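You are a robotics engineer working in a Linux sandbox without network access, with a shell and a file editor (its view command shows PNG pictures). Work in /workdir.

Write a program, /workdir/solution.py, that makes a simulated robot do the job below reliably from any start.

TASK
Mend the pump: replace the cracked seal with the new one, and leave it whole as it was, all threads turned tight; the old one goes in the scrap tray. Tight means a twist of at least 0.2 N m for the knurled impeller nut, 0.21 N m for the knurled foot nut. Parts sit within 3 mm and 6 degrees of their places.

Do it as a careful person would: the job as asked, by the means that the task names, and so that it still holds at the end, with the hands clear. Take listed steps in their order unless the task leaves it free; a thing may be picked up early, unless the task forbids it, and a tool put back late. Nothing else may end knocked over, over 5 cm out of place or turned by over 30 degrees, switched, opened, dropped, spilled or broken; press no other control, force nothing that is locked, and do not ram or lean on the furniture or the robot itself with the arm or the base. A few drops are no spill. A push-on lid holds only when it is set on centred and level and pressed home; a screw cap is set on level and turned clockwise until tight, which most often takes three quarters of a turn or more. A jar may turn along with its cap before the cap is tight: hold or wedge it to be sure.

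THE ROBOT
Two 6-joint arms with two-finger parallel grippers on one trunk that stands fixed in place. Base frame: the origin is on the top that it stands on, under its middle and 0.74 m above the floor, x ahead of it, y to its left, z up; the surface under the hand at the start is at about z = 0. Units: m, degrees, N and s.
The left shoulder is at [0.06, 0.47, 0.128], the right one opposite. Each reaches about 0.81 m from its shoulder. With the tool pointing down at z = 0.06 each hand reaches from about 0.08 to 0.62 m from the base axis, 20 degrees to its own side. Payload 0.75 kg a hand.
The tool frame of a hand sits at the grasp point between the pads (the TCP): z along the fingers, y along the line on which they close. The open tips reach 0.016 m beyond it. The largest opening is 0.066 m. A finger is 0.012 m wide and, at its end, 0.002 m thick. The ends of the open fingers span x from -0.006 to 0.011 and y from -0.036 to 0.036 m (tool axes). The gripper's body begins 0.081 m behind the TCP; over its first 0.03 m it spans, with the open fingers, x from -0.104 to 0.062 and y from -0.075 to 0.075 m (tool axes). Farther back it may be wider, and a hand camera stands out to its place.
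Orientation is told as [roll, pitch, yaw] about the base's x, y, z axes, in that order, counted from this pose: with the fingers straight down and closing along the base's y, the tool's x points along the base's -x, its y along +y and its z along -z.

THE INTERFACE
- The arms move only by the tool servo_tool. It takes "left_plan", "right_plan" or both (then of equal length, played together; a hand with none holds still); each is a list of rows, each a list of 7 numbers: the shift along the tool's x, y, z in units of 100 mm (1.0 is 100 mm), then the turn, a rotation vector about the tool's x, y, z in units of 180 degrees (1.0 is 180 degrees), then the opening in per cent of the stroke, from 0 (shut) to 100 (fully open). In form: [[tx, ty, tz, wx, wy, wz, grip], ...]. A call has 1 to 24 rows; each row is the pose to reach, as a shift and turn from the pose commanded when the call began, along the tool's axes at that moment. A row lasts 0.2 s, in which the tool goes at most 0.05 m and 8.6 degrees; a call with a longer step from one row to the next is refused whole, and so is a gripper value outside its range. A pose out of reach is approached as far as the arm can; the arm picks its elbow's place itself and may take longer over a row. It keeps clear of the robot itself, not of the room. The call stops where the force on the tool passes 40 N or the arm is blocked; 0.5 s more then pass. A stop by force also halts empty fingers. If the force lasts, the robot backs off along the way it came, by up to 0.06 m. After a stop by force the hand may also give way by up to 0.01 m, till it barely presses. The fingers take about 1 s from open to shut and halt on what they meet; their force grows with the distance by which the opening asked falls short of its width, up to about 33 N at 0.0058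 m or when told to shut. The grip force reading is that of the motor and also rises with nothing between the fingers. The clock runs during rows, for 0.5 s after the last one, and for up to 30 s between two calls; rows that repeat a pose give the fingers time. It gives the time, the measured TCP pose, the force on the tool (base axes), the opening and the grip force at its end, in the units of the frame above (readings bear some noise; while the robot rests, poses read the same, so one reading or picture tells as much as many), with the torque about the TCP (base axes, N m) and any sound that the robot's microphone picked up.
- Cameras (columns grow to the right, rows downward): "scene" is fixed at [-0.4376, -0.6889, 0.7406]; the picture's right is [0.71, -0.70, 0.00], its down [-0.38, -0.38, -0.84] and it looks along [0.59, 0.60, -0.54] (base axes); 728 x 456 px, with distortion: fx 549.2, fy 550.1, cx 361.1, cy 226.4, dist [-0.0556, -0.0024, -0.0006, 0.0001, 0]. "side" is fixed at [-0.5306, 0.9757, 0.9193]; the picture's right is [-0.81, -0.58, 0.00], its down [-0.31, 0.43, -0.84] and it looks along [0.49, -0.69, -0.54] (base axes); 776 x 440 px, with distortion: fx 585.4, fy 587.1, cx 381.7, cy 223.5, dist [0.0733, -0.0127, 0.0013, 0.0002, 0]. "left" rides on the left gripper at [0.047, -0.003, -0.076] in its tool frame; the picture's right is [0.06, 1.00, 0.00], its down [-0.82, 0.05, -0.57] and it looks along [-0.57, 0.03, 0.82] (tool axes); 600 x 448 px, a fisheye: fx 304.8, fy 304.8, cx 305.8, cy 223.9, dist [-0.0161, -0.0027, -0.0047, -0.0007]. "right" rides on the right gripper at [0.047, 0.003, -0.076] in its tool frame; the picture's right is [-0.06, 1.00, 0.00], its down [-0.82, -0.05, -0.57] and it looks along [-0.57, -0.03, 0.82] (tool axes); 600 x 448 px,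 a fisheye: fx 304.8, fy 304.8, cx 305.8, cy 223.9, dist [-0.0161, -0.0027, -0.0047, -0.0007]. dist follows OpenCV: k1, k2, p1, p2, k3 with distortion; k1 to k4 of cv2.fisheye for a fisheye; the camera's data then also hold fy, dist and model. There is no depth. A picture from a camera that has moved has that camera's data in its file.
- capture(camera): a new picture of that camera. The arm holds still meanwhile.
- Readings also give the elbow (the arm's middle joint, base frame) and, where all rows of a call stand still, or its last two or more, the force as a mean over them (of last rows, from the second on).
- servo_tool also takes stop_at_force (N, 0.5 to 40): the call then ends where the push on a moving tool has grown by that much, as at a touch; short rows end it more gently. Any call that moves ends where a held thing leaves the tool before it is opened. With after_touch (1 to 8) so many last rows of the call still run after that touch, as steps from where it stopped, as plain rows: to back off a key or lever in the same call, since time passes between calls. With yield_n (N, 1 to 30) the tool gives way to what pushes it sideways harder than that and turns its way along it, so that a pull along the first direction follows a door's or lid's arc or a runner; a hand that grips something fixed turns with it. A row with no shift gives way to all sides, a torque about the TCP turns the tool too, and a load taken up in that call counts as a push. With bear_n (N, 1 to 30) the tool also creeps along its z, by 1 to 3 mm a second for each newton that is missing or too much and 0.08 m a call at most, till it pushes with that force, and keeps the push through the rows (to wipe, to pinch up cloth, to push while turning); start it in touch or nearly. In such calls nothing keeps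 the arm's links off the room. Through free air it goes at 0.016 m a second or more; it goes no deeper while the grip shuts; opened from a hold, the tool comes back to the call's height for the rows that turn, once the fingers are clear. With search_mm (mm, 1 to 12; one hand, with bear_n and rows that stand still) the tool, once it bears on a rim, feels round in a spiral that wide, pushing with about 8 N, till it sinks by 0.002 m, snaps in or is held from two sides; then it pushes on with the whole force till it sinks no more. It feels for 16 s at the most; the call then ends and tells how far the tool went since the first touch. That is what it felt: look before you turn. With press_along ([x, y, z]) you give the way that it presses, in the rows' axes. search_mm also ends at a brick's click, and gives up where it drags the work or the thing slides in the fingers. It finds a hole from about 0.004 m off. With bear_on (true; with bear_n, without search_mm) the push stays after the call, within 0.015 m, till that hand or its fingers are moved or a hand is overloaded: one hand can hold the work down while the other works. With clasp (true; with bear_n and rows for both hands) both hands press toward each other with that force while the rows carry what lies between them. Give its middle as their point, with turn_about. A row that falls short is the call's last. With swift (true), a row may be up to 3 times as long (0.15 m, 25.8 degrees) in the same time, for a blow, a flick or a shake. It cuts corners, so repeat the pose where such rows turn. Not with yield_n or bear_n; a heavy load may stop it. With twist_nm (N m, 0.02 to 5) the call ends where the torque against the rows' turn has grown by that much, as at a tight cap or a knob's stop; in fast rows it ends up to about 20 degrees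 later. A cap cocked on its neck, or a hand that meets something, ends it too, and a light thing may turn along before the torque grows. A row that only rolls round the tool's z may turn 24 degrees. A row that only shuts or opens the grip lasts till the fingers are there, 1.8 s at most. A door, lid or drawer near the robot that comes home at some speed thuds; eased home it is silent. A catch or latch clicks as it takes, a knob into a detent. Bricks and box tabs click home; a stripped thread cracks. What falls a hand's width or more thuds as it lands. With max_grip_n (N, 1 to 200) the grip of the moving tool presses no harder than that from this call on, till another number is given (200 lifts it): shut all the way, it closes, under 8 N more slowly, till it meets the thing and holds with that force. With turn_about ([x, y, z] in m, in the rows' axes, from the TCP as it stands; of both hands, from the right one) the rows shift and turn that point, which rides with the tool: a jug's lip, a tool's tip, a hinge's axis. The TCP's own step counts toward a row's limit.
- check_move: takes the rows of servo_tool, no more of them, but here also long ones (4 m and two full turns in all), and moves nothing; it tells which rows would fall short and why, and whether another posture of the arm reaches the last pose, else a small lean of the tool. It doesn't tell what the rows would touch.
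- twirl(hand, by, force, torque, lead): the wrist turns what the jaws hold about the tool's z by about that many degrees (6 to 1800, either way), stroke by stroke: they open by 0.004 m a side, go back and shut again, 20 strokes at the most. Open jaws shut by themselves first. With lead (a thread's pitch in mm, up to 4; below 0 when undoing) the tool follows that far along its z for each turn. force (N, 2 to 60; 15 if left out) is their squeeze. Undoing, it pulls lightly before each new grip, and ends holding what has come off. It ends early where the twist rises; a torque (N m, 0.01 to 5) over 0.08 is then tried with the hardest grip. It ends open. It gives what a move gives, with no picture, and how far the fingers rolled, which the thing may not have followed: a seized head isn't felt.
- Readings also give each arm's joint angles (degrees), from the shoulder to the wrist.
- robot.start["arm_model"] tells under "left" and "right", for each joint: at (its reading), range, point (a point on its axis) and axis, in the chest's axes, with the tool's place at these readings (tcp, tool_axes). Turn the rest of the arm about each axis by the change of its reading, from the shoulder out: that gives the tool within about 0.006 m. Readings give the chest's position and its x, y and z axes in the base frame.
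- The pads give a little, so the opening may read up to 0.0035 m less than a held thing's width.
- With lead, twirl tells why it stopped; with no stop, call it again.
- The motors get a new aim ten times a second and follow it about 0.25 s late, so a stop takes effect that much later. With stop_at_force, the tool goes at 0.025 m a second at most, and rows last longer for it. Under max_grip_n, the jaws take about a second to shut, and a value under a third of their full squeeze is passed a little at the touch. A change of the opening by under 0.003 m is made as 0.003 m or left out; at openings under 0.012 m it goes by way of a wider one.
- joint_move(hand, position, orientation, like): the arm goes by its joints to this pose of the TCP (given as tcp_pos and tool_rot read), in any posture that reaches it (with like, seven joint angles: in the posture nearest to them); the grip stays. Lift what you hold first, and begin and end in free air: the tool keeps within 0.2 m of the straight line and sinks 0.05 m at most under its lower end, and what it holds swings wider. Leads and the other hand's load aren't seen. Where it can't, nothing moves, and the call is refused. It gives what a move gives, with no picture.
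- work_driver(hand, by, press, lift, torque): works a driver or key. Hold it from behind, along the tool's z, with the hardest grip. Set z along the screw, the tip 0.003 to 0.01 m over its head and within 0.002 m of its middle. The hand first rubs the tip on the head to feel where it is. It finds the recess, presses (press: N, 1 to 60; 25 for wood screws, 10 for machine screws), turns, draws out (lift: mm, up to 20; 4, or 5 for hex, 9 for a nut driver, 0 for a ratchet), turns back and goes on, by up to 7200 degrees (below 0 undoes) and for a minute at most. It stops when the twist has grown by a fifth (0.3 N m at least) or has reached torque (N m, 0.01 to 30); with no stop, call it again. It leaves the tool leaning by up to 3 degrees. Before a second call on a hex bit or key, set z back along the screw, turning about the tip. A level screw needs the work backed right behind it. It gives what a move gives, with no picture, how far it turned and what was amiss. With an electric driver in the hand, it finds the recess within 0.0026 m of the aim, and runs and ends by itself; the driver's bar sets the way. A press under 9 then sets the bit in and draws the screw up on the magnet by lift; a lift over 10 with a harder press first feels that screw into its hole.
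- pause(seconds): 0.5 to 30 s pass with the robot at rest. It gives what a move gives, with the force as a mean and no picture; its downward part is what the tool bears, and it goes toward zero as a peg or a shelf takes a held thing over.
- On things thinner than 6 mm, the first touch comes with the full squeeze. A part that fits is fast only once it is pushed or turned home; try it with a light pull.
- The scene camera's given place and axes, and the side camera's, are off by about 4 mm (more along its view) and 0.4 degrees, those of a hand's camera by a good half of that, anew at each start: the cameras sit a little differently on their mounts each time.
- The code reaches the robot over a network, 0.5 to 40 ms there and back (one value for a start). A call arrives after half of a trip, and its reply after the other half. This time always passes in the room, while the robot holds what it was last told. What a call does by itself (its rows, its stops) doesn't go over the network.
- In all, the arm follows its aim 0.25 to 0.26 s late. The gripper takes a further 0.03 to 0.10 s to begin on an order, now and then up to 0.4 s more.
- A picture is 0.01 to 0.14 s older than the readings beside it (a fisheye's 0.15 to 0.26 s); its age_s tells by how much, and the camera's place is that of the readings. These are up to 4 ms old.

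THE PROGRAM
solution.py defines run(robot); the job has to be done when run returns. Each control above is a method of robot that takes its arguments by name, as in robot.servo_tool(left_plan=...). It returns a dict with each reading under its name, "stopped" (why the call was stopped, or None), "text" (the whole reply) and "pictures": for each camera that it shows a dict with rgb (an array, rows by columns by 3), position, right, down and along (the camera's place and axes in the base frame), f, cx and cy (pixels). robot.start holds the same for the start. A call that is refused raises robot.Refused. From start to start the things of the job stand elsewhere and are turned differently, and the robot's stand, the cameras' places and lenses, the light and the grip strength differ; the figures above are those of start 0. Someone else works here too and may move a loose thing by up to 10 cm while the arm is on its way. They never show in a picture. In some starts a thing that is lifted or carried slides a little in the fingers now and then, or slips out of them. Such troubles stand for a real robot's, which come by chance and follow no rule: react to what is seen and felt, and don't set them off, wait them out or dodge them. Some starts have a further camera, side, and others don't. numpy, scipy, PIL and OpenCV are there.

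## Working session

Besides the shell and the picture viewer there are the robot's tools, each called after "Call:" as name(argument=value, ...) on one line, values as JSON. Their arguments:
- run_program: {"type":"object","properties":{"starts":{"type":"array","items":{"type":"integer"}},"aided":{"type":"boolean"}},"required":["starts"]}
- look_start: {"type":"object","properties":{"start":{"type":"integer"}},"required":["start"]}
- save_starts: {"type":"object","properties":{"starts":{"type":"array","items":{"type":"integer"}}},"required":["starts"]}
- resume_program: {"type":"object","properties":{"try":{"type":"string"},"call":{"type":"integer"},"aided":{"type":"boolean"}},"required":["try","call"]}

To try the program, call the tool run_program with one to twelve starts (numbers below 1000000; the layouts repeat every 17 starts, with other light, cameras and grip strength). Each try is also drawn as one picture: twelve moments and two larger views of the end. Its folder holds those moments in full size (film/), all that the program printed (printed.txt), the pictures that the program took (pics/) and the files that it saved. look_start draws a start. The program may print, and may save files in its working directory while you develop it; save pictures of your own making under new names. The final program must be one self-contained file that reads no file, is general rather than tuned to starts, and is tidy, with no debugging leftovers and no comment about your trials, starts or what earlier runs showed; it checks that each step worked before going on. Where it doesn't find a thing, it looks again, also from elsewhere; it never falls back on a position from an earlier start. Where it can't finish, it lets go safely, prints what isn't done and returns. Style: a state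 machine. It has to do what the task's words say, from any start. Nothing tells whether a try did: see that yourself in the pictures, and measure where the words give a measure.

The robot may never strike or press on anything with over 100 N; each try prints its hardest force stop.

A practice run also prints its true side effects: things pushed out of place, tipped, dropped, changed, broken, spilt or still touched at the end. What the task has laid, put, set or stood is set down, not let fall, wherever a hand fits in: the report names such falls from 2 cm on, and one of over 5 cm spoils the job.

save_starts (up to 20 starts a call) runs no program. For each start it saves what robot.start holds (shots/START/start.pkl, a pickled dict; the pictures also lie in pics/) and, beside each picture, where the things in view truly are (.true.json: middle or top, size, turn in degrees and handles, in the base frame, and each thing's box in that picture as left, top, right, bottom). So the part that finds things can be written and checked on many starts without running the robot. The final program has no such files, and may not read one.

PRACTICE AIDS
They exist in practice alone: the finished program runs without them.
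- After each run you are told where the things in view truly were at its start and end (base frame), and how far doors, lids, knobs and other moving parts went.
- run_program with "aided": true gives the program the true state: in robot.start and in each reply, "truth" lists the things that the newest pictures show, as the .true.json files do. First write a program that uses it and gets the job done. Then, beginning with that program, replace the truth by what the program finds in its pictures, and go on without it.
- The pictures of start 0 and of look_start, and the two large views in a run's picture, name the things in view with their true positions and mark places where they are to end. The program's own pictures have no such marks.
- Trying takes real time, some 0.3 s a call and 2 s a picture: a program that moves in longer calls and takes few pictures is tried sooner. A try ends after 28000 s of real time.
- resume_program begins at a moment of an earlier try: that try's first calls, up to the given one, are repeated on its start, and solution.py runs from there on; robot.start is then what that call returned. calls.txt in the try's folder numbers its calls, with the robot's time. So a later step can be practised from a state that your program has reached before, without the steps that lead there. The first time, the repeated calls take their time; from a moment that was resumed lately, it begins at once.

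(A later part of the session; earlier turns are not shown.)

```bash
cd /workdir && cat src/20_vision.py src/30_arm.py
```

```text
# ---------------------------------------------------------------- seeing

BORDER = 120  # the farthest, in pixels, that an outline is slid over a picture


@dataclass
class Fit:
    """Where a model lies in a picture: the motion that puts it there, and how well the edges bear it out."""
    motion: np.ndarray
    twist: np.ndarray
    information: np.ndarray
    count: int
    support: float
    weakest: float  # the support of the edges that run the way which has the least


class View:
    """A picture with its lens, its camera's pose and a mask of the pixels that show the room."""

    def __init__(self, picture):
        self.rgb = picture["rgb"]
        self.focal = np.array([picture["f"], picture.get("fy", picture["f"])])
        self.centre = np.array([picture["cx"], picture["cy"]])
        self.dist = np.array(picture.get("dist", [0] * 5), float)
        self.fisheye = picture.get("model") == "fisheye"
        left, _, right = np.linalg.svd(np.c_[picture["right"], picture["down"], picture["along"]])
        self.pose = pose(left @ right, picture["position"])
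        self.smooth = cv2.GaussianBlur(self.rgb.astype(np.float32), (0, 0), 0.7)
        self.clear = np.ones(self.rgb.shape[:2], np.uint8)
        self.hand, self.opening = None, 0.0
        if self.fisheye:
            rows, columns = np.indices(self.clear.shape)
            self.clear[np.hypot(columns - self.centre[0], rows - self.centre[1]) > self.focal[0]] = 0
        wide = cv2.GaussianBlur(self.smooth, (0, 0), 1.1)
        gx, gy = cv2.Sobel(wide, cv2.CV_32F, 1, 0) / 8, cv2.Sobel(wide, cv2.CV_32F, 0, 1) / 8
        xx, xy, yy = (gx * gx).sum(2), (gx * gy).sum(2), (gy * gy).sum(2)
        grain = np.stack([xx - yy, 2 * xy]) / (xx + yy + 20)
        self.grain, self.busy = np.pad(grain, ((0, 0), (BORDER, BORDER), (BORDER, BORDER))), np.hypot(*grain)

    def _lens(self, rays):
        k = self.dist
        if self.fisheye:
            off = np.hypot(rays[..., 0], rays[..., 1]) + 1e-12
            angle = np.arctan2(off, rays[..., 2])
            a2 = np.minimum(angle ** 2, 1.7)
            return rays[..., :2] * (angle * (1 + a2 * (k[0] + a2 * (k[1] + a2 * (k[2] + a2 * k[3])))) / off)[..., None]
        depth = np.maximum(rays[..., 2], 1e-3)
        x, y = rays[..., 0] / depth, rays[..., 1] / depth
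        r2 = np.minimum(x * x + y * y, 1.5)
        gain = 1 + r2 * (k[0] + r2 * (k[1] + r2 * k[4]))
        return np.stack([x * gain + 2 * k[2] * x * y + k[3] * (r2 + 2 * x * x),
                         y * gain + 2 * k[3] * x * y + k[2] * (r2 + 2 * y * y)], -1)

    def project(self, points):
        return self._lens(carry(inverse(self.pose), points)) * self.focal + self.centre

    def rays(self, pixels):
        wanted = (np.asarray(pixels, float) - self.centre) / self.focal
        guess = wanted
        for _ in range(8):
            angle = np.linalg.norm(guess, axis=-1, keepdims=True) + 1e-12
            rays = np.concatenate([guess * np.sin(angle) / angle, np.cos(angle)] if self.fisheye
                                  else [guess, np.ones_like(angle)], -1)
            guess = guess + wanted - self._lens(rays)
        return rays / np.linalg.norm(rays, axis=-1, keepdims=True) @ self.pose[:3, :3].T

    def on_level(self, pixels, height):
        rays, eye = self.rays(pixels), self.pose[:3, 3]
        return eye + rays * ((height - eye[2]) / np.minimum(rays[..., 2], -1e-3))[..., None]

    def sample(self, image, pixels, border=cv2.BORDER_CONSTANT):
        grid = np.float32(pixels if pixels.ndim == 3 else pixels[None])
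        values = cv2.remap(image, grid[..., 0], grid[..., 1], cv2.INTER_LINEAR, borderMode=border)
        return values if pixels.ndim == 3 else values[0]

    def shows(self, points, solids=()):
        """Which points are in the picture and not behind a finger or one of the (shape, pose) solids."""
        flat = np.reshape(points, (-1, 3))
        column, row = np.round(self.project(flat)).astype(int).T
        height, width = self.clear.shape
        shown = (column > 2) & (column < width - 3) & (row > 2) & (row < height - 3)
        between = np.zeros(len(flat), bool)
        if self.hand is not None:
            between = np.abs(carry(inverse(self.hand), flat)[:, 1]) < self.opening / 2 + 1.2 * MM
        shown[shown] = (self.clear[row[shown], column[shown]] > 0) | between[shown]
        for shape, place in solids:
            back = inverse(place)
            shown[shown] = ~shape.hides(carry(back, self.pose[:3, 3]), carry(back, flat[shown]))
        return shown.reshape(np.shape(points)[:-1])

    def colour_at(self, points):
        return np.median(self.sample(self.smooth, self.project(points), cv2.BORDER_REPLICATE), 0)

    def likeness(self, look):
        """How much each pixel has one of the looks by which things are first found."""
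        hue, saturation, value = cv2.split(cv2.cvtColor(self.smooth / 255, cv2.COLOR_RGB2HSV))
        grey = self.smooth.mean(2) / 255
        if look == "ink":
            paper = cv2.morphologyEx(grey, cv2.MORPH_CLOSE, np.ones((61 if self.fisheye else 25,) * 2))
            ink = np.clip(1 - grey / (paper + 1e-3), 0, 0.5)
            strength = 2 * (ink - 0.12) * (paper > np.median(grey[self.clear > 0]))
        elif look == "dark":
            strength = np.clip(2.5 - 3 * value / np.median(value[self.clear > 0]), 0, 1)
        else:
            middle, width = {"orange": (24, 12), "cyan": (197, 14), "red": (0, 12)}[look]
            strength = (np.abs(wrap(hue - middle, 360)) < width) * np.clip(4 * saturation - 1.4, 0, 1) * (value > 0.12)
        return cv2.GaussianBlur(np.float32(strength * self.clear), (0, 0), 2.0 if self.fisheye else 1.0)

    def outline(self, things, others=()):
        """The edge points of (shape, pose) things that show, with their pixels and normals."""
        points, ahead = [], []
        for shape, place in things:
            local, tangents = shape.edges(carry(inverse(place), self.pose[:3, 3]))
            points.append(carry(place, local))
            ahead.append(carry(place, local + 0.1 * MM * tangents))
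        points, ahead = np.vstack(points), np.vstack(ahead)
        shown = self.shows(points, [*things, *others])
        pixels = self.project(points[shown])
        along = self.project(ahead[shown]) - pixels
        along /= np.linalg.norm(along, axis=1, keepdims=True) + 1e-12
        return points[shown], pixels, np.c_[along[:, 1], -along[:, 0]]

    def edges_near(self, pixels, normals, reach):
        """Offset along each normal to the likeliest edge within reach, and its weight."""
        steps = np.arange(-reach - 1, reach + 1.01, 0.5)
        across = pixels[:, None] + normals[:, None] * steps[:, None]
        along = np.c_[-normals[:, 1], normals[:, 0]][:, None]
        colour = sum(self.sample(self.smooth, across + side * along, cv2.BORDER_REPLICATE) for side in (-1.2, 0, 1.2))
        change = np.linalg.norm(colour[:, 2:] - colour[:, :-2], axis=2) / 3
        before, here, after, steps = change[:, :-2], change[:, 1:-1], change[:, 2:], steps[2:-2]
        peak = (here >= before) & (here > after) & (here > 3)
        score = peak * np.sqrt(np.minimum(here, 40)) * np.exp(-0.7 * (steps / reach) ** 2)
        best = np.arange(len(score)), score.argmax(1)
        fraction = (before - after)[best] / np.minimum((before - 2 * here + after)[best], -1e-6)
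        return steps[best[1]] + 0.25 * fraction * peak[best], peak[best] * np.minimum(here[best] / 15, 1)

    def _slide(self, pixels, normals, reach):
        """The best score of an outline against the picture's edges, shifted by up to reach pixels; and that shift."""
        reach = min(reach, BORDER)
        score = np.zeros((2 * reach + 1,) * 2, np.float32)
        bearings = np.float32(np.c_[normals[:, 0] ** 2 - normals[:, 1] ** 2, 2 * normals.prod(1)])
        for (column, row), (a, b) in zip(np.round(pixels).astype(int) + BORDER - reach, bearings):
            window = self.grain[:, row:row + 2 * reach + 1, column:column + 2 * reach + 1]
            score += window[0] * a + window[1] * b
        return score.max(), np.array(np.unravel_index(score.argmax(), score.shape))[::-1] - reach

    def agreement(self, thing, others, reach):
        """How well a (shape, pose) thing lines up with the edges when slid by up to reach; and that level shift."""
        points, pixels, normals = self.outline([thing], others)
        if len(points) < 20:
            return 0.0, np.eye(4)
        middle = points.mean(0)
        search = int(reach * self.focal[0] / np.linalg.norm(middle - self.pose[:3, 3])) + 1
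        score, slid = self._slide(pixels, normals, search)
        return score / (len(points) + 20), shift(*self.on_level(self.project(middle) + slid, middle[2]) - middle)

    def fit(self, things, frame, doubt, others=(), guesses=(np.zeros(6),), search=0):
        """Move the things rigidly, by a twist of frame with covariance doubt, onto the picture's edges.

        It begins from the best of the guessed twists, each slid over the picture by up to search pixels.
        """
        back, prior = inverse(frame), np.linalg.inv(doubt)

        def motion(twist):
            return frame @ from_twist(twist) @ back

        def outline(twist):
            points, pixels, normals = self.outline([(shape, motion(twist) @ at) for shape, at in things], others)
            return carry(inverse(motion(twist)), points), pixels, normals

        best, twist = -np.inf, np.zeros(6)
        for guess in guesses:
            points, pixels, normals = outline(guess)
            if len(points) < 8:
                continue
            score, slid = self._slide(pixels, normals, search)
            if score > best:
                best = score
                _, rate = slope(lambda step: self.project(carry(motion(guess + step), points)).mean(0), 6)
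                twist = guess + doubt @ rate.T @ np.linalg.solve(rate @ doubt @ rate.T + 0.01 * np.eye(2), slid)
        for reach in (7, 5, 3.5, 2.5, 2, 2):
            points, pixels, normals = outline(twist)
            if len(points) < 8:
                return Fit(np.eye(4), np.zeros(6), np.zeros((6, 6)), 0, 0.0, 0.0)
            offsets, strength = self.edges_near(pixels, normals, reach)
            found = pixels + normals * offsets[:, None]
            miss, rate = slope(lambda step: ((self.project(carry(motion(twist + step), points)) - found)
                                             * normals).sum(1), 6)
            step = np.zeros(6)
            for _ in range(4):
                weight = strength / (1 + ((miss + rate @ step) / (0.35 * reach)) ** 2) ** 2
                information = rate.T @ (rate * weight[:, None])
                step = -np.linalg.solve(information + prior, rate.T @ (weight * miss) + prior @ twist)
            twist = twist + step
        borne = normals[(np.abs(miss + rate @ step) < 1) & (strength > 0)]
        by_way = np.linalg.eigvals(np.linalg.pinv(normals.T @ normals) @ borne.T @ borne).real
        return Fit(motion(twist), twist, information, len(points), len(borne) / len(points), by_way.min())


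CELL = 0.005
PLAN = np.stack(np.meshgrid(np.arange(-0.2, 0.9, CELL), np.arange(-0.75, 0.75, CELL), indexing="ij"), -1)


def at_height(cells, height):
    return np.concatenate([cells, np.full((*cells.shape[:-1], 1), height)], -1)


def match(views, marks, allowed):
    """The upright pose, among the allowed cells of the plan, at which the views best show the marks; and its score.

    A mark is (x, y, z, look, weight). A score of 1 is all that one view can give.
    """
    looks = {look: [view.likeness(look) for view in views] for look in {mark[3] for mark in marks}}
    margin, maps = 50, {}
    for z, look in {mark[2:4] for mark in marks}:
        seen = sum(view.sample(image, view.project(at_height(PLAN, z * MM))) for view, image in zip(views, looks[look]))
        maps[z, look] = np.pad(seen, margin)
    best, found = -np.inf, None
    for yaw in np.arange(0, 360, 4) * DEG:
        steps = np.round(carry(upright((0, 0, 0), yaw), [mark[:3] for mark in marks])[:, :2] * MM / CELL).astype(int)
        score = np.zeros(PLAN.shape[:2], np.float32)
        for (i, j), (_, _, z, look, weight) in zip(steps + margin, marks):
            score += weight * maps[z, look][i:i + score.shape[0], j:j + score.shape[1]]
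        score[~allowed] = -np.inf
        if score.max() > best:
            best, found = score.max(), upright((*PLAN[np.unravel_index(score.argmax(), score.shape)], 0), yaw)
    return found, best / sum(max(mark[4], 0) for mark in marks)


# ---------------------------------------------------------------- the arms

STROKE = 0.066
JOINTS = [0, 1, 3, 4, 5, 6]
FRICTION_BAND = np.array([0.17, 0.55, 0.48, 0.22, 0.22, 0.2]) * DEG
FREE_FORCE = 6.5  # the most that the joints' friction shows as a force when the tool sinks freely
LINK, REACH, WRIST = 0.303, 0.594, (0, 0, -0.2)
FINGER_BALLS = np.array([(1, 2, 14.5, 3), (6, 2, 14.5, 3), (-1, 3, 7, 4), (6, 3, 7, 4), (-4, 5, -2, 6), (6, 5, -2, 6),
                         (-6, 9, -15, 9), (6, 9, -15, 9), (-10, 14, -32, 13), (10, 14, -32, 13),
                         (-14, 18, -52, 16), (14, 18, -52, 16)]) * MM
PALM_BALLS = np.array([*[(x, y, -85, 20) for x in (-19, 15) for y in (-60, -30, 0, 30, 60)], (47, 0, -82, 19),
                       (-91, 0, -115, 29), (-55, 0, -115, 29), *[(0, 0, z, 38) for z in (-120, -160, -200)]]) * MM


def finger_edges(opening):
    """The straight edges of both fingers' outlines, in the tool frame."""
    near, far, back, inner = (8.43, 0.48, 17.49), (-1.52, 0.07, 16.51), (14.57, 15.82, -15), (-22.04, 5.76, -40)
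    return Shape(pitch=1.8, lines=[[(x, side * (y + opening / MM / 2), z) for x, y, z in edge]
                                   for edge in ((near, far), (near, back), (far, inner)) for side in (1, -1)])


FINGER_BLOCKS = ([(9.5, -1, 19), (-2.5, -1, 18), (16, 17, -15), (-22, 5, -40), (-32, 7, -66), (-30, 30, -66)],
                 [(15, 10, -15), (17, 24, -22), (22, 30, -38), (20, 45, -60), (-10, 60, -76), (-30, 8, -66)])


class Arm:
    """One arm: its true pose, learnt from what its camera sees, and moves that allow for its joints' friction.

    The unknowns are six joint offsets, the camera's seat on the hand and the stand's place in the room.
    """

    def __init__(self, robot, side):
        self.robot, self.side = robot, side
        model, chest = robot.start["arm_model"][side], np.array(robot.start["chest position"])
        self.zero = np.array(model["at"])[JOINTS] * DEG
        self.limits = np.array(model["range"])[JOINTS] * DEG
        self.limits[3], self.limits[4, 0] = (-90 * DEG, 90 * DEG), 12 * DEG  # the wrist must not flip over
        self.pivots = np.array(model["point"])[JOINTS] + chest
        self.axes = np.array(model["axis"])[JOINTS]
        self.axes /= np.linalg.norm(self.axes, axis=1, keepdims=True)
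        self.shoulder = self.pivots[1]
        self.home = pose(Rotation.from_matrix(np.transpose(model["tool_axes"])).as_matrix(), model["tcp"] + chest)
        self.errors = np.zeros(16)
        self.doubt = np.diag(np.r_[np.array([1, 1, 1, 3, 3, 3]) * DEG, [1.5 * MM] * 3, [0.25 * DEG] * 3,
                                   15 * MM, 15 * MM, 1.5 * MM, 5 * DEG] ** 2)
        self._note(robot.start)
        self.seat = inverse(self.forward(self.angles)[0]) @ View(robot.start["pictures"][side]).pose
        self.aim, self.lag, self.heading = self.angles.copy(), np.zeros(6), np.zeros(6)
        self.learnt_at = self.angles.copy()
        self.grip, self.roll_sign = 100.0, np.sign(self.axes[5] @ self.home[:3, 2])

    def forward(self, angles):
        """Tool pose, joint axes and pivots at these joint angles."""
        frame, axes, pivots = np.eye(4), [], []
        for axis, pivot, angle in zip(self.axes, self.pivots, angles - self.zero):
            axes.append(frame[:3, :3] @ axis)
            pivots.append(carry(frame, pivot))
            turn = rotation(axis * angle)
            frame = frame @ pose(turn, pivot - turn @ pivot)
        return frame @ self.home, np.array(axes), np.array(pivots)

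    def solve(self, goal, angles):
        """Joint angles that reach the goal, or None."""
        for _ in range(40):
            tool, axes, pivots = self.forward(angles)
            miss = difference(goal, tool)
            if np.abs(miss).max() < 1e-6:
                return angles
            rate = np.c_[np.cross(axes, tool[:3, 3] - pivots), axes].T
            step = np.linalg.solve(rate.T @ rate + 1e-7 * np.eye(6), rate.T @ miss)
            angles = angles + step * min(1.0, 0.4 / np.abs(step).max())
        return None

    def _note(self, reply):
        def read(name):
            return np.array(reply[f"{self.side}_{name}"], float)

        self.stopped, self.force, self.torque = reply.get("stopped"), read("contact_force"), read("torque")
        self.opening = float(read("grip_width"))
        turn = Rotation.from_euler("xyz", read("tool_rot"), degrees=True).as_matrix() @ DOWN
        coarse = read("joint angles")[JOINTS] * DEG
        fine = self.solve(pose(turn, read("tcp_pos")), coarse)
        self.angles = coarse if fine is None else fine

    def _stand(self, errors):
        return upright(errors[12:15], errors[15])

    def _tool(self, errors):
        return self._stand(errors) @ self.forward(self.angles + errors[:6])[0]

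    def _camera(self, errors):
        return self._tool(errors) @ self.seat @ from_twist(errors[6:12])

    @property
    def tool(self):
        return self._tool(self.errors)

    def _posture(self, goal):
        goal = inverse(self._stand(self.errors)) @ goal
        away = goal[:2, 3] - self.pivots[0, :2]
        waist = np.arctan2(away[1], away[0]) * self.axes[0, 2]
        seed = np.array([waist, 0, 90 * DEG, 0, 90 * DEG, 0])
        seed[5] = wrap(yaw_of(self.forward(seed)[0]) - yaw_of(goal)) * -np.sign(self.axes[5, 2])
        angles = self.solve(goal, seed)
        return None if angles is None else wrap(angles) - self.errors[:6]

    def angles_for(self, goal, spare=3 * DEG):
        """Joint readings at which the tool is truly at the goal, or None if it is out of reach."""
        angles = self._posture(goal)
        if angles is None or np.any((angles < self.limits[:, 0] + spare) | (angles > self.limits[:, 1] - spare)):
            return None
        return angles

    @property
    def rolled(self):
        """The wrist's roll, counted the way that tightens a nut."""
        return self.angles[5] * self.roll_sign

    def bearing(self, place):
        return np.arctan2(*(place[:2] - self.shoulder[:2])[::-1])

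    def span(self, place):
        return np.linalg.norm(place[..., :2] - self.shoulder[:2], axis=-1)

    def reaches(self, tools):
        """Whether the arm is long enough for these tool poses, and they are not too near its own foot."""
        wrist = tools[..., :3, 3] + tools[..., :3, :3] @ WRIST
        return (np.linalg.norm(wrist - self.shoulder, axis=-1) < REACH) & (self.span(wrist) > 0.15)

    def nearest(self, tool):
        """The tool pose, drawn in if the arm is too short for it and leant if a joint would pass its end."""
        wrist = carry(tool, WRIST) - self.shoulder
        limit = np.sqrt(max((REACH - MM) ** 2 - wrist[2] ** 2, 0.01))
        tool = shift(*wrist[:2] * min(limit / np.linalg.norm(wrist[:2]) - 1, 0)) @ tool
        angles = self._posture(tool)
        if angles is None:
            return tool
        angles = np.clip(angles, self.limits[:, 0] + 4 * DEG, self.limits[:, 1] - 4 * DEG)
        return self._stand(self.errors) @ self.forward(angles + self.errors[:6])[0]

    def balls(self, tools, opening):
        """Balls that fill the fingers, the palm and the links at each of these tool poses."""
        finger = FINGER_BALLS + (0, opening / 2, 0, 0)
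        hand = np.vstack([finger, finger * (1, -1, 1, 1), PALM_BALLS])
        centres = hand[:, :3] @ tools[:, :3, :3].transpose(0, 2, 1) + tools[:, None, :3, 3]
        wrist = centres[:, -1]
        length = np.linalg.norm(wrist - self.shoulder, axis=1, keepdims=True)
        along = (wrist - self.shoulder) / length
        upward = (0, 0, 1) - along * along[:, 2:]
        upward *= np.sqrt(np.maximum(LINK ** 2 - length ** 2 / 4, 0)) / np.linalg.norm(upward, axis=1, keepdims=True)
        elbow = (wrist + self.shoulder) / 2 + upward
        links = [elbow + part * (end - elbow) for end, parts in ((wrist, (0, 0.2, 0.4, 0.6, 0.8)),
                                                                 (self.shoulder, (0.2, 0.4))) for part in parts]
        radii = np.r_[hand[:, 3], np.full(len(links), 0.042)]
        return np.dstack([np.hstack([centres, np.stack(links, 1)]), np.tile(radii, (len(tools), 1))])

    def turns(self, first, last, count):
        """The tool's orientations on the way between two sets of joint angles."""
        return np.array([self.forward(first + part * (last - first))[0][:3, :3] for part in np.linspace(0, 1, count)])

    # -- moving

    def _send(self, rows, aim, **options):
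        reply = self.robot.servo_tool(**{f"{self.side}_plan": [[*map(float, row)] for row in rows]}, **options)
        self._note(reply)
        self.aim = aim
        if self.stopped:
            self.aim, self.heading = self.angles.copy(), np.zeros(6)
            if "twist_nm" not in options or "torque" not in self.stopped:
                raise Bump(self.stopped)
        elif "out of reach" in reply["text"]:
            self.aim, self.heading = self.angles + self.lag, np.zeros(6)
            raise Trouble(f"the {self.side} arm falls short of its goal")

    def _play(self, angles, rest=0, then=(), **options):
        """Take the aim to these joint angles along a straight line; then pass through some grips there."""
        first, last = self.forward(self.aim)[0], self.forward(angles)[0]
        turns = self.turns(self.aim, angles, 9)
        turn = 8 * max(np.linalg.norm(rotation_vector(a.T @ b)) for a, b in zip(turns, turns[1:]))
        count = int(max(np.linalg.norm(last[:3, 3] - first[:3, 3]) / 0.04, turn / (7.5 * DEG))) + 1
        path = [*map(pose, self.turns(self.aim, angles, count + 1), np.linspace(first[:3, 3], last[:3, 3], count + 1))]
        steps = [(step, self.grip) for step in path[1:] + [last] * rest] + [(last, grip) for grip in then]
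        self.grip = steps[-1][1]
        for begin in range(0, len(steps), 24):
            chunk = steps[begin:begin + 24]
            self._send([[*to_twist(inverse(first) @ step) / np.repeat([0.1, np.pi], 3), grip] for step, grip in chunk],
                       angles, **options)
            first = chunk[-1][0]

    def _drive(self, target, free=True, **options):
        """Move to these joint angles, each joint aimed past its own by its lag and its friction band."""
        before, need = self.angles, target - self.angles
        way = np.sign(need) * (np.abs(need) > 0.04 * DEG)
        slack = FRICTION_BAND * np.where((way == self.heading) | (np.abs(need) > DEG), 1, 0.6)
        self._play(np.where(way == 0, self.aim, target + self.lag + way * slack), **options)
        went = np.sign(self.angles - before) * (np.abs(self.angles - before) > 0.12 * DEG)
        if free:
            self.lag = self.lag + 0.7 * way * np.clip(way * (target - self.angles), 0, FRICTION_BAND)
        else:
            went *= (went == way) * (abs(self.force[2]) < FREE_FORCE)
        self.heading = np.where(went == 0, self.heading, went)
        self.lag = np.where(went == 0, self.lag, self.aim - self.angles - went * FRICTION_BAND)

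    def move(self, goal, **options):
        target = self.angles_for(goal)
        if target is None:
            raise Trouble(f"the {self.side} arm does not reach {np.round(goal[:3, 3], 3)}")
        self._drive(target, **options)

    def settle(self, goal, across=0.6 * MM, along=1.5 * MM, turn=0.8 * DEG, tries=5):
        """Move until the tool is within these bounds of the goal; the light wrist joints do the last bit."""
        for attempt in range(tries):
            miss, patience = difference(goal, self.tool), 1 if attempt < 2 else 1.7
            near = abs(miss[2]) < patience * along and np.linalg.norm(miss[3:]) < patience * turn
            if near and np.hypot(*miss[:2]) < across:
                return
            if near and np.hypot(*miss[:2]) < 3 * MM:
                tool, axes, pivots = self.forward(self.angles)
                rate = np.c_[np.cross(axes, tool[:3, 3] - pivots), axes].T[[0, 1, 5], 3:]
                self._drive(self.angles + np.r_[0, 0, 0, np.linalg.solve(rate, miss[[0, 1, 5]])], rest=1)
            else:
                self.move(goal, rest=1)

    def push(self, goal):
        """Move toward a goal that something may keep the tool from; how far above it the tool stays."""
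        self.move(goal, free=False, rest=1)
        return self.tool[2, 3] - goal[2, 3]

    def lower(self, goal, step=2.2 * MM):
        """Sink in small steps to the goal, or till the tool bears on something; whether it does."""
        for height in np.arange(self.tool[2, 3] - goal[2, 3] - step, -step / 2, -step):
            before = self.tool[2, 3]
            short = self.push(shift(z=height) @ goal)
            held_up = before - self.tool[2, 3] < step / 2
            needed = np.interp(short, np.array([3, 5, 9]) * MM, (1.45, 1.15, 0)) if held_up else 2.5
            if self.force[2] > needed * FREE_FORCE:
                return True
        return False

    def roll(self, angle, lead=0.0, **options):
        """Roll about the fingers' axis, following a thread of this lead."""
        sink = lead * angle / (2 * np.pi)
        count = int(abs(angle) / (23 * DEG)) + 1
        rows = [[0, 0, 10 * sink * part, 0, 0, angle * part / np.pi, self.grip]
                for part in np.arange(1, count + 1) / count]
        rolled = self.aim + np.r_[np.zeros(5), angle * self.roll_sign]
        aim = self.solve(self.forward(rolled)[0] @ shift(z=sink), rolled)
        self._send(rows, rolled if aim is None else aim, **options)

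    def set_opening(self, opening):
        """Stop pushing on anything, then open or shut the fingers."""
        self.heading = np.zeros(6)
        self._play(self.angles + self.lag, then=[np.clip(100 * opening / STROKE, 0, 100)] * 2)

    def wait(self, seconds=0.5):
        self._note(self.robot.pause(seconds=seconds))

    # -- seeing

    def look(self):
        """A picture from the hand at rest, with the camera's true pose and the fingers masked."""
        self.wait()
        view = View(self.robot.capture(camera=self.side)["pictures"][self.side])
        fine = self.solve(view.pose @ inverse(self.seat), self.angles)
        self.angles = self.angles if fine is None else fine
        view.pose, view.hand, view.opening = self._camera(self.errors), self.tool, self.opening
        for block in FINGER_BLOCKS:
            corners = np.array(block) * MM + (0, self.opening / 2, 0)
            points = np.vstack([corners + part * (np.roll(corners, skip, 0) - corners)
                                for part in (0, 0.25, 0.5, 0.75) for skip in (1, 2, 3)])
            for side in (1, -1):
                hull = cv2.convexHull(np.int32(view.project(carry(self.tool, points * (1, side, 1)))))
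                cv2.fillPoly(view.clear, [hull], 0)
        view.clear = cv2.erode(view.clear, np.ones((5, 5), np.uint8))
        return view

    def _learn(self, view, relative, noise, things, least, **options):
        """Kalman update from things whose pose in the camera is the function relative of the unknowns."""
        now = relative(self.errors)
        _, rate = slope(lambda step: to_twist(inverse(now) @ relative(self.errors + step)), len(self.errors))
        expected = rate @ self.doubt @ rate.T + noise
        fit = view.fit(things, view.pose @ now, expected, **options)
        if fit.support < least or fit.count < 25:
            return False
        gain = self.doubt @ rate.T @ np.linalg.inv(expected)
        self.errors = self.errors + gain @ fit.twist
        self.doubt = self.doubt - gain @ (expected - np.linalg.inv(np.linalg.inv(expected) + fit.information)) @ gain.T
        view.pose, view.hand = self._camera(self.errors), self.tool
        return True

    def learn_seat(self):
        """Find how the camera sits on the hand from the outline of the fingers."""
        view = self.look()
        view.clear[:] = 1
        guesses = [np.array([0, 0, depth * MM, 0, 0, 0]) for depth in (-3, 0, 3)]
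        return self._learn(view, lambda errors: inverse(self.seat @ from_twist(errors[6:12])), spread(0.1, 0.05),
                           [(finger_edges(self.opening), self.tool)], 0.7, guesses=guesses, search=16)

    def learn_place(self, view, things, others=(), wide=False):
        """Correct the arm's pose from things that stand fixed; a wide search is for one that is still far off."""
        travel = min(np.linalg.norm((self.angles - self.learnt_at)[:5]) / (30 * DEG), 1.0)
        self.doubt[:6, :6] += np.eye(6) * travel * (0.12 * DEG) ** 2
        self.learnt_at = self.angles.copy()
        frame = things[0][1] @ shift(z=0.12)
        steps = np.arange(-2, 3) if wide else [0]
        guesses = [np.array([0.011 * x, 0.011 * y, 0, 0, 0, 3 * DEG * turn]) for x, y, turn in product(steps, repeat=3)]
        return self._learn(view, lambda errors: inverse(self._camera(errors)) @ frame, spread(0.15, 0.08),
                           things, 0.6, others=others, guesses=guesses, search=22 if wide else 8)

    def shed_stand(self):
        """Take the stand's place out of this arm's errors; the motion that the room has to make instead."""
        motion = inverse(self._stand(self.errors))
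        self.errors[12:16] = 0
        return motion
```

```bash
cd /workdir && head -c 29000 src/40_bench.py
```

```text
# ---------------------------------------------------------------- the bench

MARGIN = 0.018       # free space kept round an arm on its way
FINGER_ROOM = 0.014  # how much wider than a part the fingers open for it
PINCH_DEPTH = 0.012  # from the TCP to the middle of what the pads hold
PAD_MIDDLE = 0.0025  # how far beside the wrist's axis the pads have their middle
FINGER_TIPS = np.array([(-1.5, 0, 16.5), (8.4, 0, 17.5)]) * MM
LEAN_LIMITS = np.array([-45, 36]) * DEG  # beyond these the palm comes too near the bench
TRAY_FLOOR = 0.008
STROKE_TURN = 320 * DEG
THREAD_START = 7.5 * MM
ELBOW_ROOM = Shape(tubes=[(0, 0, 0, 14, 28, 0)])
GROUND = (PLAN[..., 0] > -0.06) & (PLAN[..., 0] < 0.75) & (np.abs(PLAN[..., 1]) < 0.6)


def around(place, distance):
    return np.linalg.norm(PLAN - place[:2], axis=-1) < distance


def grasp(part, place, yaw, pitch=0.0):
    """The tool's pose on a part that lies at this place; yaw and pitch are counted on the part."""
    aside = PAD_MIDDLE * (pitch != 0 or not part.tight)
    tool = place @ pointing_down((0, 0, part.pinch), yaw, pitch) @ shift(-aside, 0, -PINCH_DEPTH)
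    return shift(z=max(part.floor(place) + 2.5 * MM - carry(tool, FINGER_TIPS)[:, 2].min(), 0)) @ tool


def leaning(part, pitch):
    """The tilt at which a part held at this pitch is stood down, and the tilt to which it then drops."""
    for rest, slack in np.array([(0, part.topple), (90, 15), (180, 180)]) * DEG:
        tilt = np.clip(pitch - np.sign(pitch) * rest, *LEAN_LIMITS) - pitch
        if abs(abs(tilt) - rest) < slack:
            return tilt, rest


def stance(part, hold):
    """How a held part is stood down by a hand that heads along x: on its foot, else on its side or its head."""
    tool = inverse(hold)
    tilt, _ = leaning(part, pitch_of(tool))
    return part.lying(np.zeros(3), rotation((0, tilt, 0)) @ rotation((0, 0, -yaw_of(tool))))


def end_face(view, part, place):
    """Which end of the part faces the camera, and which end it looks like: 1 the top, -1 the foot, 0 unclear.

    A seal's top is white, and a nut's top has no hole.
    """
    eye = carry(inverse(place), view.pose[:3, 3]) - (0, 0, part.height / 2)
    end = np.sign(eye[2])
    circle = np.array([(np.cos(angle), np.sin(angle), 0) for angle in np.arange(16) * np.pi / 8])
    ring = carry(place, (0.0105 if part.shape is SEAL else 0.0045) * circle + (0, 0, part.height * (end > 0)))
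    if abs(eye[2]) < 0.35 * np.linalg.norm(eye) or view.shows(ring).mean() < 0.8:
        return 0, 0
    if part.shape is SEAL:
        colour, beside = view.colour_at(ring), view.colour_at(part.middle(place) + 0.03 * circle)
        lit = 0.5 + 0.4 * max(end * place[2, 2], 0)
        top = colour.min() > 0.7 * colour.max() and colour.sum() > lit * beside.sum()
    else:
        pixels = view.project(ring)
        outward = pixels - pixels.mean(0)
        top = np.median(view.edges_near(pixels, outward / np.linalg.norm(outward, axis=1)[:, None], 3)[1]) < 0.7
    return end, 1 if top else -1


class Bench:
    """Where everything is, and plans that keep an arm clear of it."""

    def __init__(self, arms):
        self.arms = arms
        self.pump = self.tray = self.leaflet = self.handover = None
        self.new_seal, *others = stack()
        self.old_seal = replace(stack()[0], name="cracked seal", rests=(0, 90), hues=(None, 30))
        self.new_seal.spot = Spot.UNKNOWN
        self.stack = [self.new_seal, *others]
        self.parts = [self.old_seal, *self.stack]

    def place_pump(self, place):
        self.pump = place
        for part in self.mounted():
            part.pose = place @ part.seat

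    def mounted(self):
        return [part for part in self.parts if part.spot is Spot.PUMP]

    @property
    def scrapped(self):
        seal = self.old_seal
        return seal.spot is Spot.BENCH and np.all(np.abs(carry(inverse(self.tray), seal.middle(seal.pose)))
                                                  < (0.085, 0.058, 0.035))

    @property
    def due(self):
        """The part that is to go on the pump next, if any."""
        left = [part for part in self.stack if part.spot is not Spot.PUMP or not part.home]
        return left[0] if left and self.scrapped else None

    def astray(self, part):
        """Whether a loose part lies on its side, on its head or on top of something."""
        return (part.spot is Spot.BENCH and not (part is self.old_seal and self.scrapped)
                and (tilt_of(part.pose) > 30 * DEG or part.floor(part.pose) > 0.016))

    def landmarks(self, but=None):
        """What shows of the pump as it now is."""
        things = [(BODY, self.pump)] + [part.solid for part in self.mounted() if part is not but]
        return things + [(VOLUTE, self.pump)] * all(part.shape is not PLATE for part in self.mounted())

    def solids(self, but=None):
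        things = [(BODY, self.pump), (LEAD, self.pump), *ROBOT]
        if self.tray is not None:
            things += [(TRAY, self.tray)]
        if self.leaflet is not None:
            things += [(LEAFLET_FOOT, self.leaflet), (LEAFLET_BOARD, self.leaflet @ LEAFLET_LEAN)]
        return things + [part.solid for part in self.parts
                         if part is not but and part.spot not in (Spot.HAND, Spot.UNKNOWN)]

    def hiders(self, but):
        return self.solids(but) + [part.solid for part in self.parts if part.spot is Spot.HAND]

    def fitter(self, part):
        """The arm that works at a part's seat; where both are as near, the one by the tray changes the seal."""
        seat = (self.pump @ part.seat)[:3, 3]
        liking = 0.05 if part.shape is SEAL else -0.05
        return min(self.arms, key=lambda arm: arm.span(seat) + liking * arm.span(self.tray[:3, 3]))

    def deliverer(self, part):
        """The arm that brings a part to where it is to end."""
        if part is self.old_seal:
            return min(self.arms, key=lambda arm: arm.span(self.tray[:3, 3]))
        return self.fitter(part)

    def clearance(self, arm, tools, opening, load=None, but=None):
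        """The least free space round the arm and the points that it carries, at each tool pose."""
        balls = arm.balls(tools, opening)
        above_top = (balls[..., 2] - balls[..., 3])[:, 2 * len(FINGER_BALLS):].min(1)
        if load is not None:
            points = load @ tools[:, :3, :3].transpose(0, 2, 1) + tools[:, None, :3, 3]
            balls = np.hstack([balls, np.pad(points, ((0, 0), (0, 0), (0, 1)))])
        return np.minimum(room(balls.reshape(-1, 4), self.solids(but)).reshape(len(tools), -1).min(1), above_top)

    def route(self, arm, goal, load=None):
        """Poses that take the tool up, across and down to the goal, no higher than is needed."""
        start = arm.tool
        if arm.angles_for(goal) is None:
            raise Trouble(f"the {arm.side} arm does not reach {np.round(goal[:3, 3], 3)}")

        def least(first, last):
            """The least free space on the straight way between two tool poses."""
            ends = [arm.angles if tool is start else arm.angles_for(tool) for tool in (first, last)]
            if ends[0] is None or ends[1] is None:
                return -1.0
            count = int(np.linalg.norm((last - first)[:3, 3]) / 0.015 + abs(ends[1] - ends[0]).max() / (12 * DEG)) + 2
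            turns = rotation((0, 0, arm.errors[15])) @ arm.turns(*ends + arm.errors[:6], count)
            tools = np.array([*map(pose, turns, np.linspace(first[:3, 3], last[:3, 3], count))])
            if any(arm.angles_for(tool, spare=DEG) is None for tool in tools[3:-3:4]):
                return -1.0
            return self.clearance(arm, tools, arm.opening, load).min()

        def raised(tool, height, at_foot):
            """The tool pose lifted to this height, and how much less room it has on the way than at the foot."""
            if height < tool[2, 3] + 0.005:
                return tool, 0.0
            top = arm.nearest(shift(z=height - tool[2, 3]) @ tool)
            return top, max(at_foot - 3 * MM - least(tool, top), 0)

        at_start, at_goal = (min(least(tool, tool), MARGIN) for tool in (start, goal))
        if np.linalg.norm((goal - start)[:2, 3]) < 0.015 and least(start, goal) > min(at_start, at_goal) - MM:
            return [goal]
        best, way = -np.inf, None
        for height in np.arange(0.09, 0.36, 0.02):
            (first, lack), (last, more) = raised(start, height, at_start), raised(goal, height, at_goal)
            free = min(least(first, last), MARGIN - lack, MARGIN - more)
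            if free > best + MM:
                best, way = free, [first] * (first is not start) + [last] * (last is not goal) + [goal]
            if free >= MARGIN - MM:
                break
        if best < 4 * MM:
            raise Trouble(f"the {arm.side} arm has no free way to {np.round(goal[:3, 3], 3)}")
        return way

    def vantage(self, arm, target, distance, rolled=0.0, load=None):
        """A free tool pose that points at the target, as nearly from above as the arm can; or None."""
        for lean, farther in product(np.array([0, 15, 30, -15, 45]) * DEG, (0, 0.04, 0.08)):
            tool = (pointing_down(target, arm.bearing(target), -lean) @ upright((0, 0, -distance - farther), rolled)
                    @ shift(x=0.2 * distance))
            if (arm.reaches(tool) and self.clearance(arm, tool[None], STROKE, load)[0] > MARGIN + 5 * MM
                    and arm.angles_for(tool) is not None):
                return tool
        return None

    def best_grasp(self, arm, part, place):
        """The best tool pose for taking a part that lies at this place, and its merit; or None."""
        yaws, pitches = np.transpose([*product((90, -90) if part.eared else range(0, 360, 10), range(-180, 180, 10))]) * DEG
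        tools = np.array([grasp(part, place, yaw, pitch) for yaw, pitch in zip(yaws, pitches)])
        above, cant = shift(z=0.05) @ tools, np.abs(tools[:, 2, 1])
        rolled = np.abs(wrap(arm.bearing(place[:3, 3]) - np.array([*map(yaw_of, tools)])))
        tilts, rests = np.abs([leaning(part, pitch) for pitch in pitches]).T
        merit = -(0.018 * np.minimum(np.abs(pitches), 60 * DEG) + 0.002 * (pitches != 0) + 0.008 * rests
                  + 0.015 * np.abs(tilts - rests) + 0.004 * tools[:, 2, 2] + 0.001 * rolled + 0.03 * cant)
        if part.hand_yaw is not None:
            merit -= 0.003 * np.minimum(np.abs(wrap(yaws - part.hand_yaw)), 1)
        for tool in (tool for by, tool in part.tried if by is arm):
            merit -= 0.004 + 0.012 * np.exp(-((tools - tool) ** 2).sum((1, 2)) / 0.5)
        chosen = np.flatnonzero((tools[:, 2, 2] < -0.6) & (cant < 0.45) & (rolled < 165 * DEG)
                                & arm.reaches(tools) & arm.reaches(above))
        if not len(chosen):
            return None
        opening = part.width + FINGER_ROOM
        free = np.minimum(*[self.clearance(arm, at[chosen], opening, but=part) for at in (tools, above)])
        merit = merit[chosen] + np.minimum(free, 0.006) + np.minimum(free, 0.014)
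        rim = carry(inverse(self.pump) @ place, part.shape.cloud)
        for index in np.argsort(-merit):
            tool = tools[chosen[index]]
            eye = (inverse(self.pump) @ shift(z=0.03) @ tool @ arm.seat)[:3, 3]
            if free[index] > MM and BODY.hides(eye, rim).mean() < 0.3 and arm.angles_for(tool) is not None:
                return tool, merit[index]
        return None

    def _placings(self, arm, part, hold, cell, least):
        """The poses, at one place, in which this arm can set a part down with that much free space round it."""
        turns = np.array([0, 30, -30, 60, -60, 90, -90, 120, -120, 150, -150]) * DEG
        places = np.array([upright(cell, arm.bearing(cell) + turn) for turn in turns]) @ stance(part, hold)
        tools = places @ inverse(hold)
        free = np.minimum(*[self.clearance(arm, shift(z=height) @ tools, part.width + FINGER_ROOM, but=part)
                            for height in (0.015, 0.1)])
        return (place for place in places[arm.reaches(shift(z=0.06) @ tools) & (free > least)]
                if arm.angles_for(place @ inverse(hold)) is not None)

    def taker(self, part, place):
        """The arm that had best take a part from this place, and its tool's pose; or None."""
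        grasps = {arm: found for arm in self.arms if (found := self.best_grasp(arm, part, place))}
        liking = 0.012 if tilt_of(place) < 30 * DEG else 0.003
        arm = max(grasps, key=lambda arm: grasps[arm][1] + liking * (arm is self.deliverer(part)), default=None)
        return arm and (arm, grasps[arm][0])

    def _can_right(self, part, place):
        """Whether a part will be taken from here so as to be turned a quarter nearer to its foot."""
        found = self.taker(part, place)
        return found and tilt_of(part.at_rest(stance(part, inverse(found[1]) @ place))) < tilt_of(place) - 60 * DEG

    def berth(self, part, arms, hold=None, taken=(), margins=(0.03, 0.014)):
        """A pose on the bench, near the pump, at which the first arm can set a part down and the last can take it up."""
        level = inverse(grasp(part, np.eye(4), 90 * DEG))
        hold = level if hold is None else hold
        on_foot = tilt_of(part.at_rest(stance(part, hold))) < DEG
        may_roll = tilt_of(stance(part, hold)) > 10 * DEG
        arms, every = (arms, 2) if on_foot else (arms[:1], 4)
        cells = at_height(PLAN[::every, ::every].reshape(-1, 2), 0.0)
        spans = np.array([arm.span(cells) for arm in arms])
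        cost = (np.linalg.norm(cells - self.pump[:3, 3], axis=1) + 3 * np.maximum(spans.max(0) - 0.48, 0)
                + 2 * np.maximum(0.12 - cells[:, 0], 0) + 1.5 * np.maximum(0.26 - spans.min(0), 0))
        for _, tool in part.tried:
            cost += np.linalg.norm(cells[:, :2] - tool[:2, 3], axis=1) < part.radius + 0.03
        solids = [*self.solids(part), *taken]
        gaps = room(as_balls(cells + (0, 0, 0.003), part.shape.bounds[1][0]), solids, 0.1)
        cost -= 3 * gaps * (not on_foot)
        usable = ((cells[:, 0] > part.radius - 0.055 + 0.08 * may_roll) & (np.abs(cells[:, 1]) < 0.55 - part.radius)
                  & (spans.min(0) > 0.24 - 0.06 * on_foot) & (spans.max(0) < 0.56))
        for_fingers = 0.012 * (part.radius < 0.03)
        choices = sorted((cost[index] - 7 * least, least, index) for least in margins
                         for index in np.flatnonzero(usable & (gaps > least + for_fingers)))
        second_best = None
        for _, least, index in choices:
            if not on_foot or next(self._placings(arms[-1], part, level, cells[index], least), None) is not None:
                for place in self._placings(arms[0], part, hold, cells[index], least):
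                    if room(as_balls(carry(place, part.shape.cloud)), solids).min() > least:
                        if on_foot or self._can_right(part, part.at_rest(place)):
                            return place
                        second_best = place if second_best is None else second_best
        if second_best is None:
            raise Trouble(f"there is no room on the bench for the {part.name}")
        return second_best

    def berth_leaving_room(self, part, arms, hold):
        """A berth that leaves room for the larger parts still to come off, and for the change of seals."""
        kept = [(ELBOW_ROOM, place) for place in (self.new_seal.pose, self.handover) if part.shape is not SEAL]
        larger = [other for other in sorted(self.mounted(), key=lambda other: -other.radius)
                  if other.radius > max(part.radius, 0.03) and self.old_seal.spot is Spot.PUMP]
        for margins in ((0.03, 0.014), (0.014,)):
            taken = list(kept)
            with suppress(Trouble):
                for other in larger:
                    taken.append((other.shape, self.berth(other, [self.fitter(other)], None, taken, margins)))
                return self.berth(part, arms, hold, taken, margins)
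        return self.berth(part, arms, hold, margins=(0.014, 0.008))

    def tray_berth(self, arm, hold):
        """A pose on the tray's floor at which this arm can set the held seal down, or None."""
        for x, y in sorted(product((0, 0.02, -0.02, 0.04, -0.04), (0, 0.015, -0.015)), key=np.linalg.norm):
            for place in self._placings(arm, self.old_seal, hold, carry(self.tray, (x, y, TRAY_FLOOR)), 0.016):
                return place
        return None

    def seating(self, arm, part, hold):
        """The pose on the pump to which this arm can bring the held part, turned as it was if it can; or None."""
        seat = self.pump @ part.seat
        ahead = arm.bearing(seat[:3, 3]) - yaw_of(seat @ inverse(hold))
        if np.pi - tilt_of(hold) > (6 if part.tight else 15) * DEG or abs(arm.opening - part.width) > 3.5 * MM:
            return None
        if part.tight and np.hypot(*hold[:2, 3]) > 3 * MM:
            return None
        if part.tight:
            turns = [ahead + STROKE_TURN / 2]
        elif part.eared:
            turns = [0, np.pi]
        else:
            turns = [0] * int(abs(wrap(ahead)) < 120 * DEG) + [ahead + turn * DEG for turn in (0, 45, -45, 90, -90, 135, -135)]
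        for turn in turns:
            place = seat @ upright((0, 0, 0), turn)
            tools = np.array([shift(z=height) @ place @ inverse(hold) for height in (0, part.entry + 0.016)])
            if (arm.reaches(tools).all() and all(arm.angles_for(tool) is not None for tool in tools)
                    and self.clearance(arm, shift(z=0.008) @ tools, part.width + FINGER_ROOM, but=part).min() > 0):
                return place
        return None

    # -- finding things

    def _fit_near(self, view, part, near, doubt, askew=0.5):
        """Fit a part that lies within about doubt of the pose near, and may tilt by askew degrees."""
        frame = shift(*part.middle(near))
        scale = view.focal[0] / np.linalg.norm(frame[:3, 3] - view.pose[:3, 3])
        headed = part.eared or np.sin(tilt_of(near)) > 0.5
        turns = [(0, 0, turn) for turn in np.arange(-4, 5) * min(doubt / 0.12, 20 * DEG)] if headed else [(0, 0, 0)]
        if askew > 10:
            turns = [rotation((0, 0, way * DEG)) @ (askew * DEG, 0, 0) for way in range(0, 360, 45)]
        return view.fit([(part.shape, near)], frame, spread([doubt / MM / 2] * 2 + [3], [askew, askew, 20 * headed]),
                        self.hiders(part), [np.r_[0, 0, 0, turn] for turn in turns], int(doubt * scale) + 2)

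    def _sighting(self, view, part, near, doubt, may_lean=False):
        """How much better than is needed the part shows within about doubt of the pose near; and its pose there."""
        best, place = -1.0, near
        trials = (doubt, 0.5, 0), (min(doubt, 0.005), 0.5, 0.03), (doubt, 7, 0.06), (0.008, 28, 0.08)
        for reach, askew, handicap in trials if may_lean else trials[:3]:
            fit = self._fit_near(view, part, near, reach, askew)
            merit = min(fit.support, fit.weakest + 0.2) - part.plain
            if merit - handicap > best and abs(fit.twist[2]) < 0.012 and fit.count > 0.3 * len(part.shape.points):
                best, place = merit, fit.motion @ near
            if best > (0.75 - part.plain if may_lean else 0.1):
                break
        if abs(tilt_of(part.at_rest(place)) - tilt_of(place)) < 8 * DEG:
            place = part.at_rest(place)
        if part.shape is IMPELLER_NUT:  # its shiny rims do not tell its distance
            ray = part.middle(place) - view.pose[:3, 3]
            place = shift(*ray * (part.floor(near) - part.floor(place)) / ray[2]) @ place
        end, look = end_face(view, part, place)
        if part is self.old_seal and look > 0:
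            return -1.0, place
        return best, part.flipped(place) if 180 in part.rests and end != look else place

    def sight(self, view, part, near, doubt):
        """The pose of a part that lies within about doubt of the pose near, or None."""
        merit, place = self._sighting(view, part, near, doubt)
        return place if merit >= 0 else None

    def gone(self, view, part):
        """Whether a view shows well the place where a part was left, and the part is not there."""
        if np.linalg.norm(part.pose[:3, 3] - view.pose[:3, 3]) > 0.24:
            return False
        fit = self._fit_near(view, part, part.pose, 0.01)
        return fit.count > 0.4 * len(part.shape.points) and fit.support < 0.6 * part.plain

    def on_pin(self, view, part):
        """The pose of a part that has dropped back on its own pin, at whatever height it has stuck; or None."""
        found = []
        for height in np.arange(0, part.entry + MM, 0.004):
            expected = shift(z=height) @ self.pump @ part.seat
            merit, place = self._sighting(view, part, expected, 0.004)
            off = apart(place[:3, 3], expected[:3, 3])
            if merit > -0.1 and off < 0.005 and tilt_of(place) < 10 * DEG and self._has_colour(view, part, place):
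                found.append((off + 0.1 * height - 0.02 * merit, expected))
        return min(found, key=lambda sighting: sighting[0])[1] if found else None

    def perches(self, part):
        """Points on the bench, and on top of what stands on it, to which the part may have been moved or dropped."""
        cells = PLAN[::5, ::5][GROUND[::5, ::5]]
        highest = np.clip(part.floor(part.pose) + 0.012, 0.012, 0.16)
        columns = np.stack([at_height(cells, height) for height in np.arange(MM, highest, 2 * MM)], 1)
        free = room(as_balls(columns.reshape(-1, 3)), self.solids(part), MM).reshape(columns.shape[:2]) > 0
        tops = columns[free & ~np.pad(free, ((0, 0), (1, 0)))[:, :-1]] - (0, 0, MM)
        return tops[room(as_balls(tops), [(LEAFLET_BOARD, self.leaflet @ LEAFLET_LEAN), *ROBOT]) > 0.008]

    def shown(self, view, part, perches):
        middles = perches + (0, 0, part.height / 2)
        return view.shows(middles, self.hiders(part)) & (np.linalg.norm(middles - view.pose[:3, 3], axis=1) < 0.3)

    def find(self, view, part, perches, rests):
        """The poses, likeliest first, at which the part seems to lie near one of these points at one of these tilts."""
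        busy = view.sample(cv2.GaussianBlur(view.busy, (0, 0), 12), view.project(perches + (0, 0, part.height / 2)))
        hiders, guesses = self.hiders(part), []
        for perch, rest in product(perches[(busy > 0.03) & self.shown(view, part, perches)], rests):
            turns = range(-84, 90, 12) if part.eared else range(0, 360, 18) if rest % 180 else [0]
            places = [part.lying(perch, rotation((0, 0, yaw_of(part.pose) + turn * DEG)) @ rotation((0, rest * DEG, 0)))
                      for turn in turns]
            (score, motion), place = max(((view.agreement((part.shape, place), hiders, 0.015), place) for place in places),
                                         key=lambda trial: trial[0][0])
            if score > 0.25:
                guesses.append((score - 0.3 * self._clutter(view, part, motion @ place), motion @ place))
        found = []
        for _, guess in sorted(guesses, key=lambda guess: -guess[0])[:24]:
            if sum(apart(part.middle(guess), tool[:3, 3]) < 0.03 for _, tool in part.tried) < 3:
                propped = room(as_balls(carry(guess, part.shape.cloud)), hiders).min() < 0.008
                merit, place = self._sighting(view, part, guess, 0.005, may_lean=propped)
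                merit += part.plain - np.interp(self._clutter(view, part, place), (0, 0.3), (0.55, 0.78))
                if merit >= 0 and self._has_room(part, place) and self._has_colour(view, part, place):
                    found.append((merit, place))
        found = [place for _, place in sorted(found, key=lambda sighting: -sighting[0])]
        return [place for index, place in enumerate(found)
                if all(apart(part.middle(place), part.middle(better)) > 0.03 for better in found[:index])]

    def _clutter(self, view, part, place):
        """The share of a part's outline that has something else than the bare bench close behind it."""
        _, pixels, normals = view.outline([(part.shape, place)], self.hiders(part))
        behind = view.on_level(np.vstack([pixels + 5 * normals, pixels - 5 * normals]), 0.0)
        return np.sum(~view.shows(behind, self.hiders(part))) / (len(behind) + 1)

    def _has_room(self, part, place):
        return np.mean(room(as_balls(part.core(place)), self.solids(part)) < -0.5 * MM) < 0.15

    def _has_colour(self, view, part, place):
        shown = part.core(place)[view.shows(part.core(place), self.hiders(part))]
        if not len(shown):
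            return False
        hue, saturation, _ = cv2.cvtColor(np.float32([[view.colour_at(shown) / 255]]), cv2.COLOR_RGB2HSV)[0, 0]
        return any(saturation < 0.3 if its is None else saturation > 0.22 and abs(hue - its) < 15 for its in part.hues)
```

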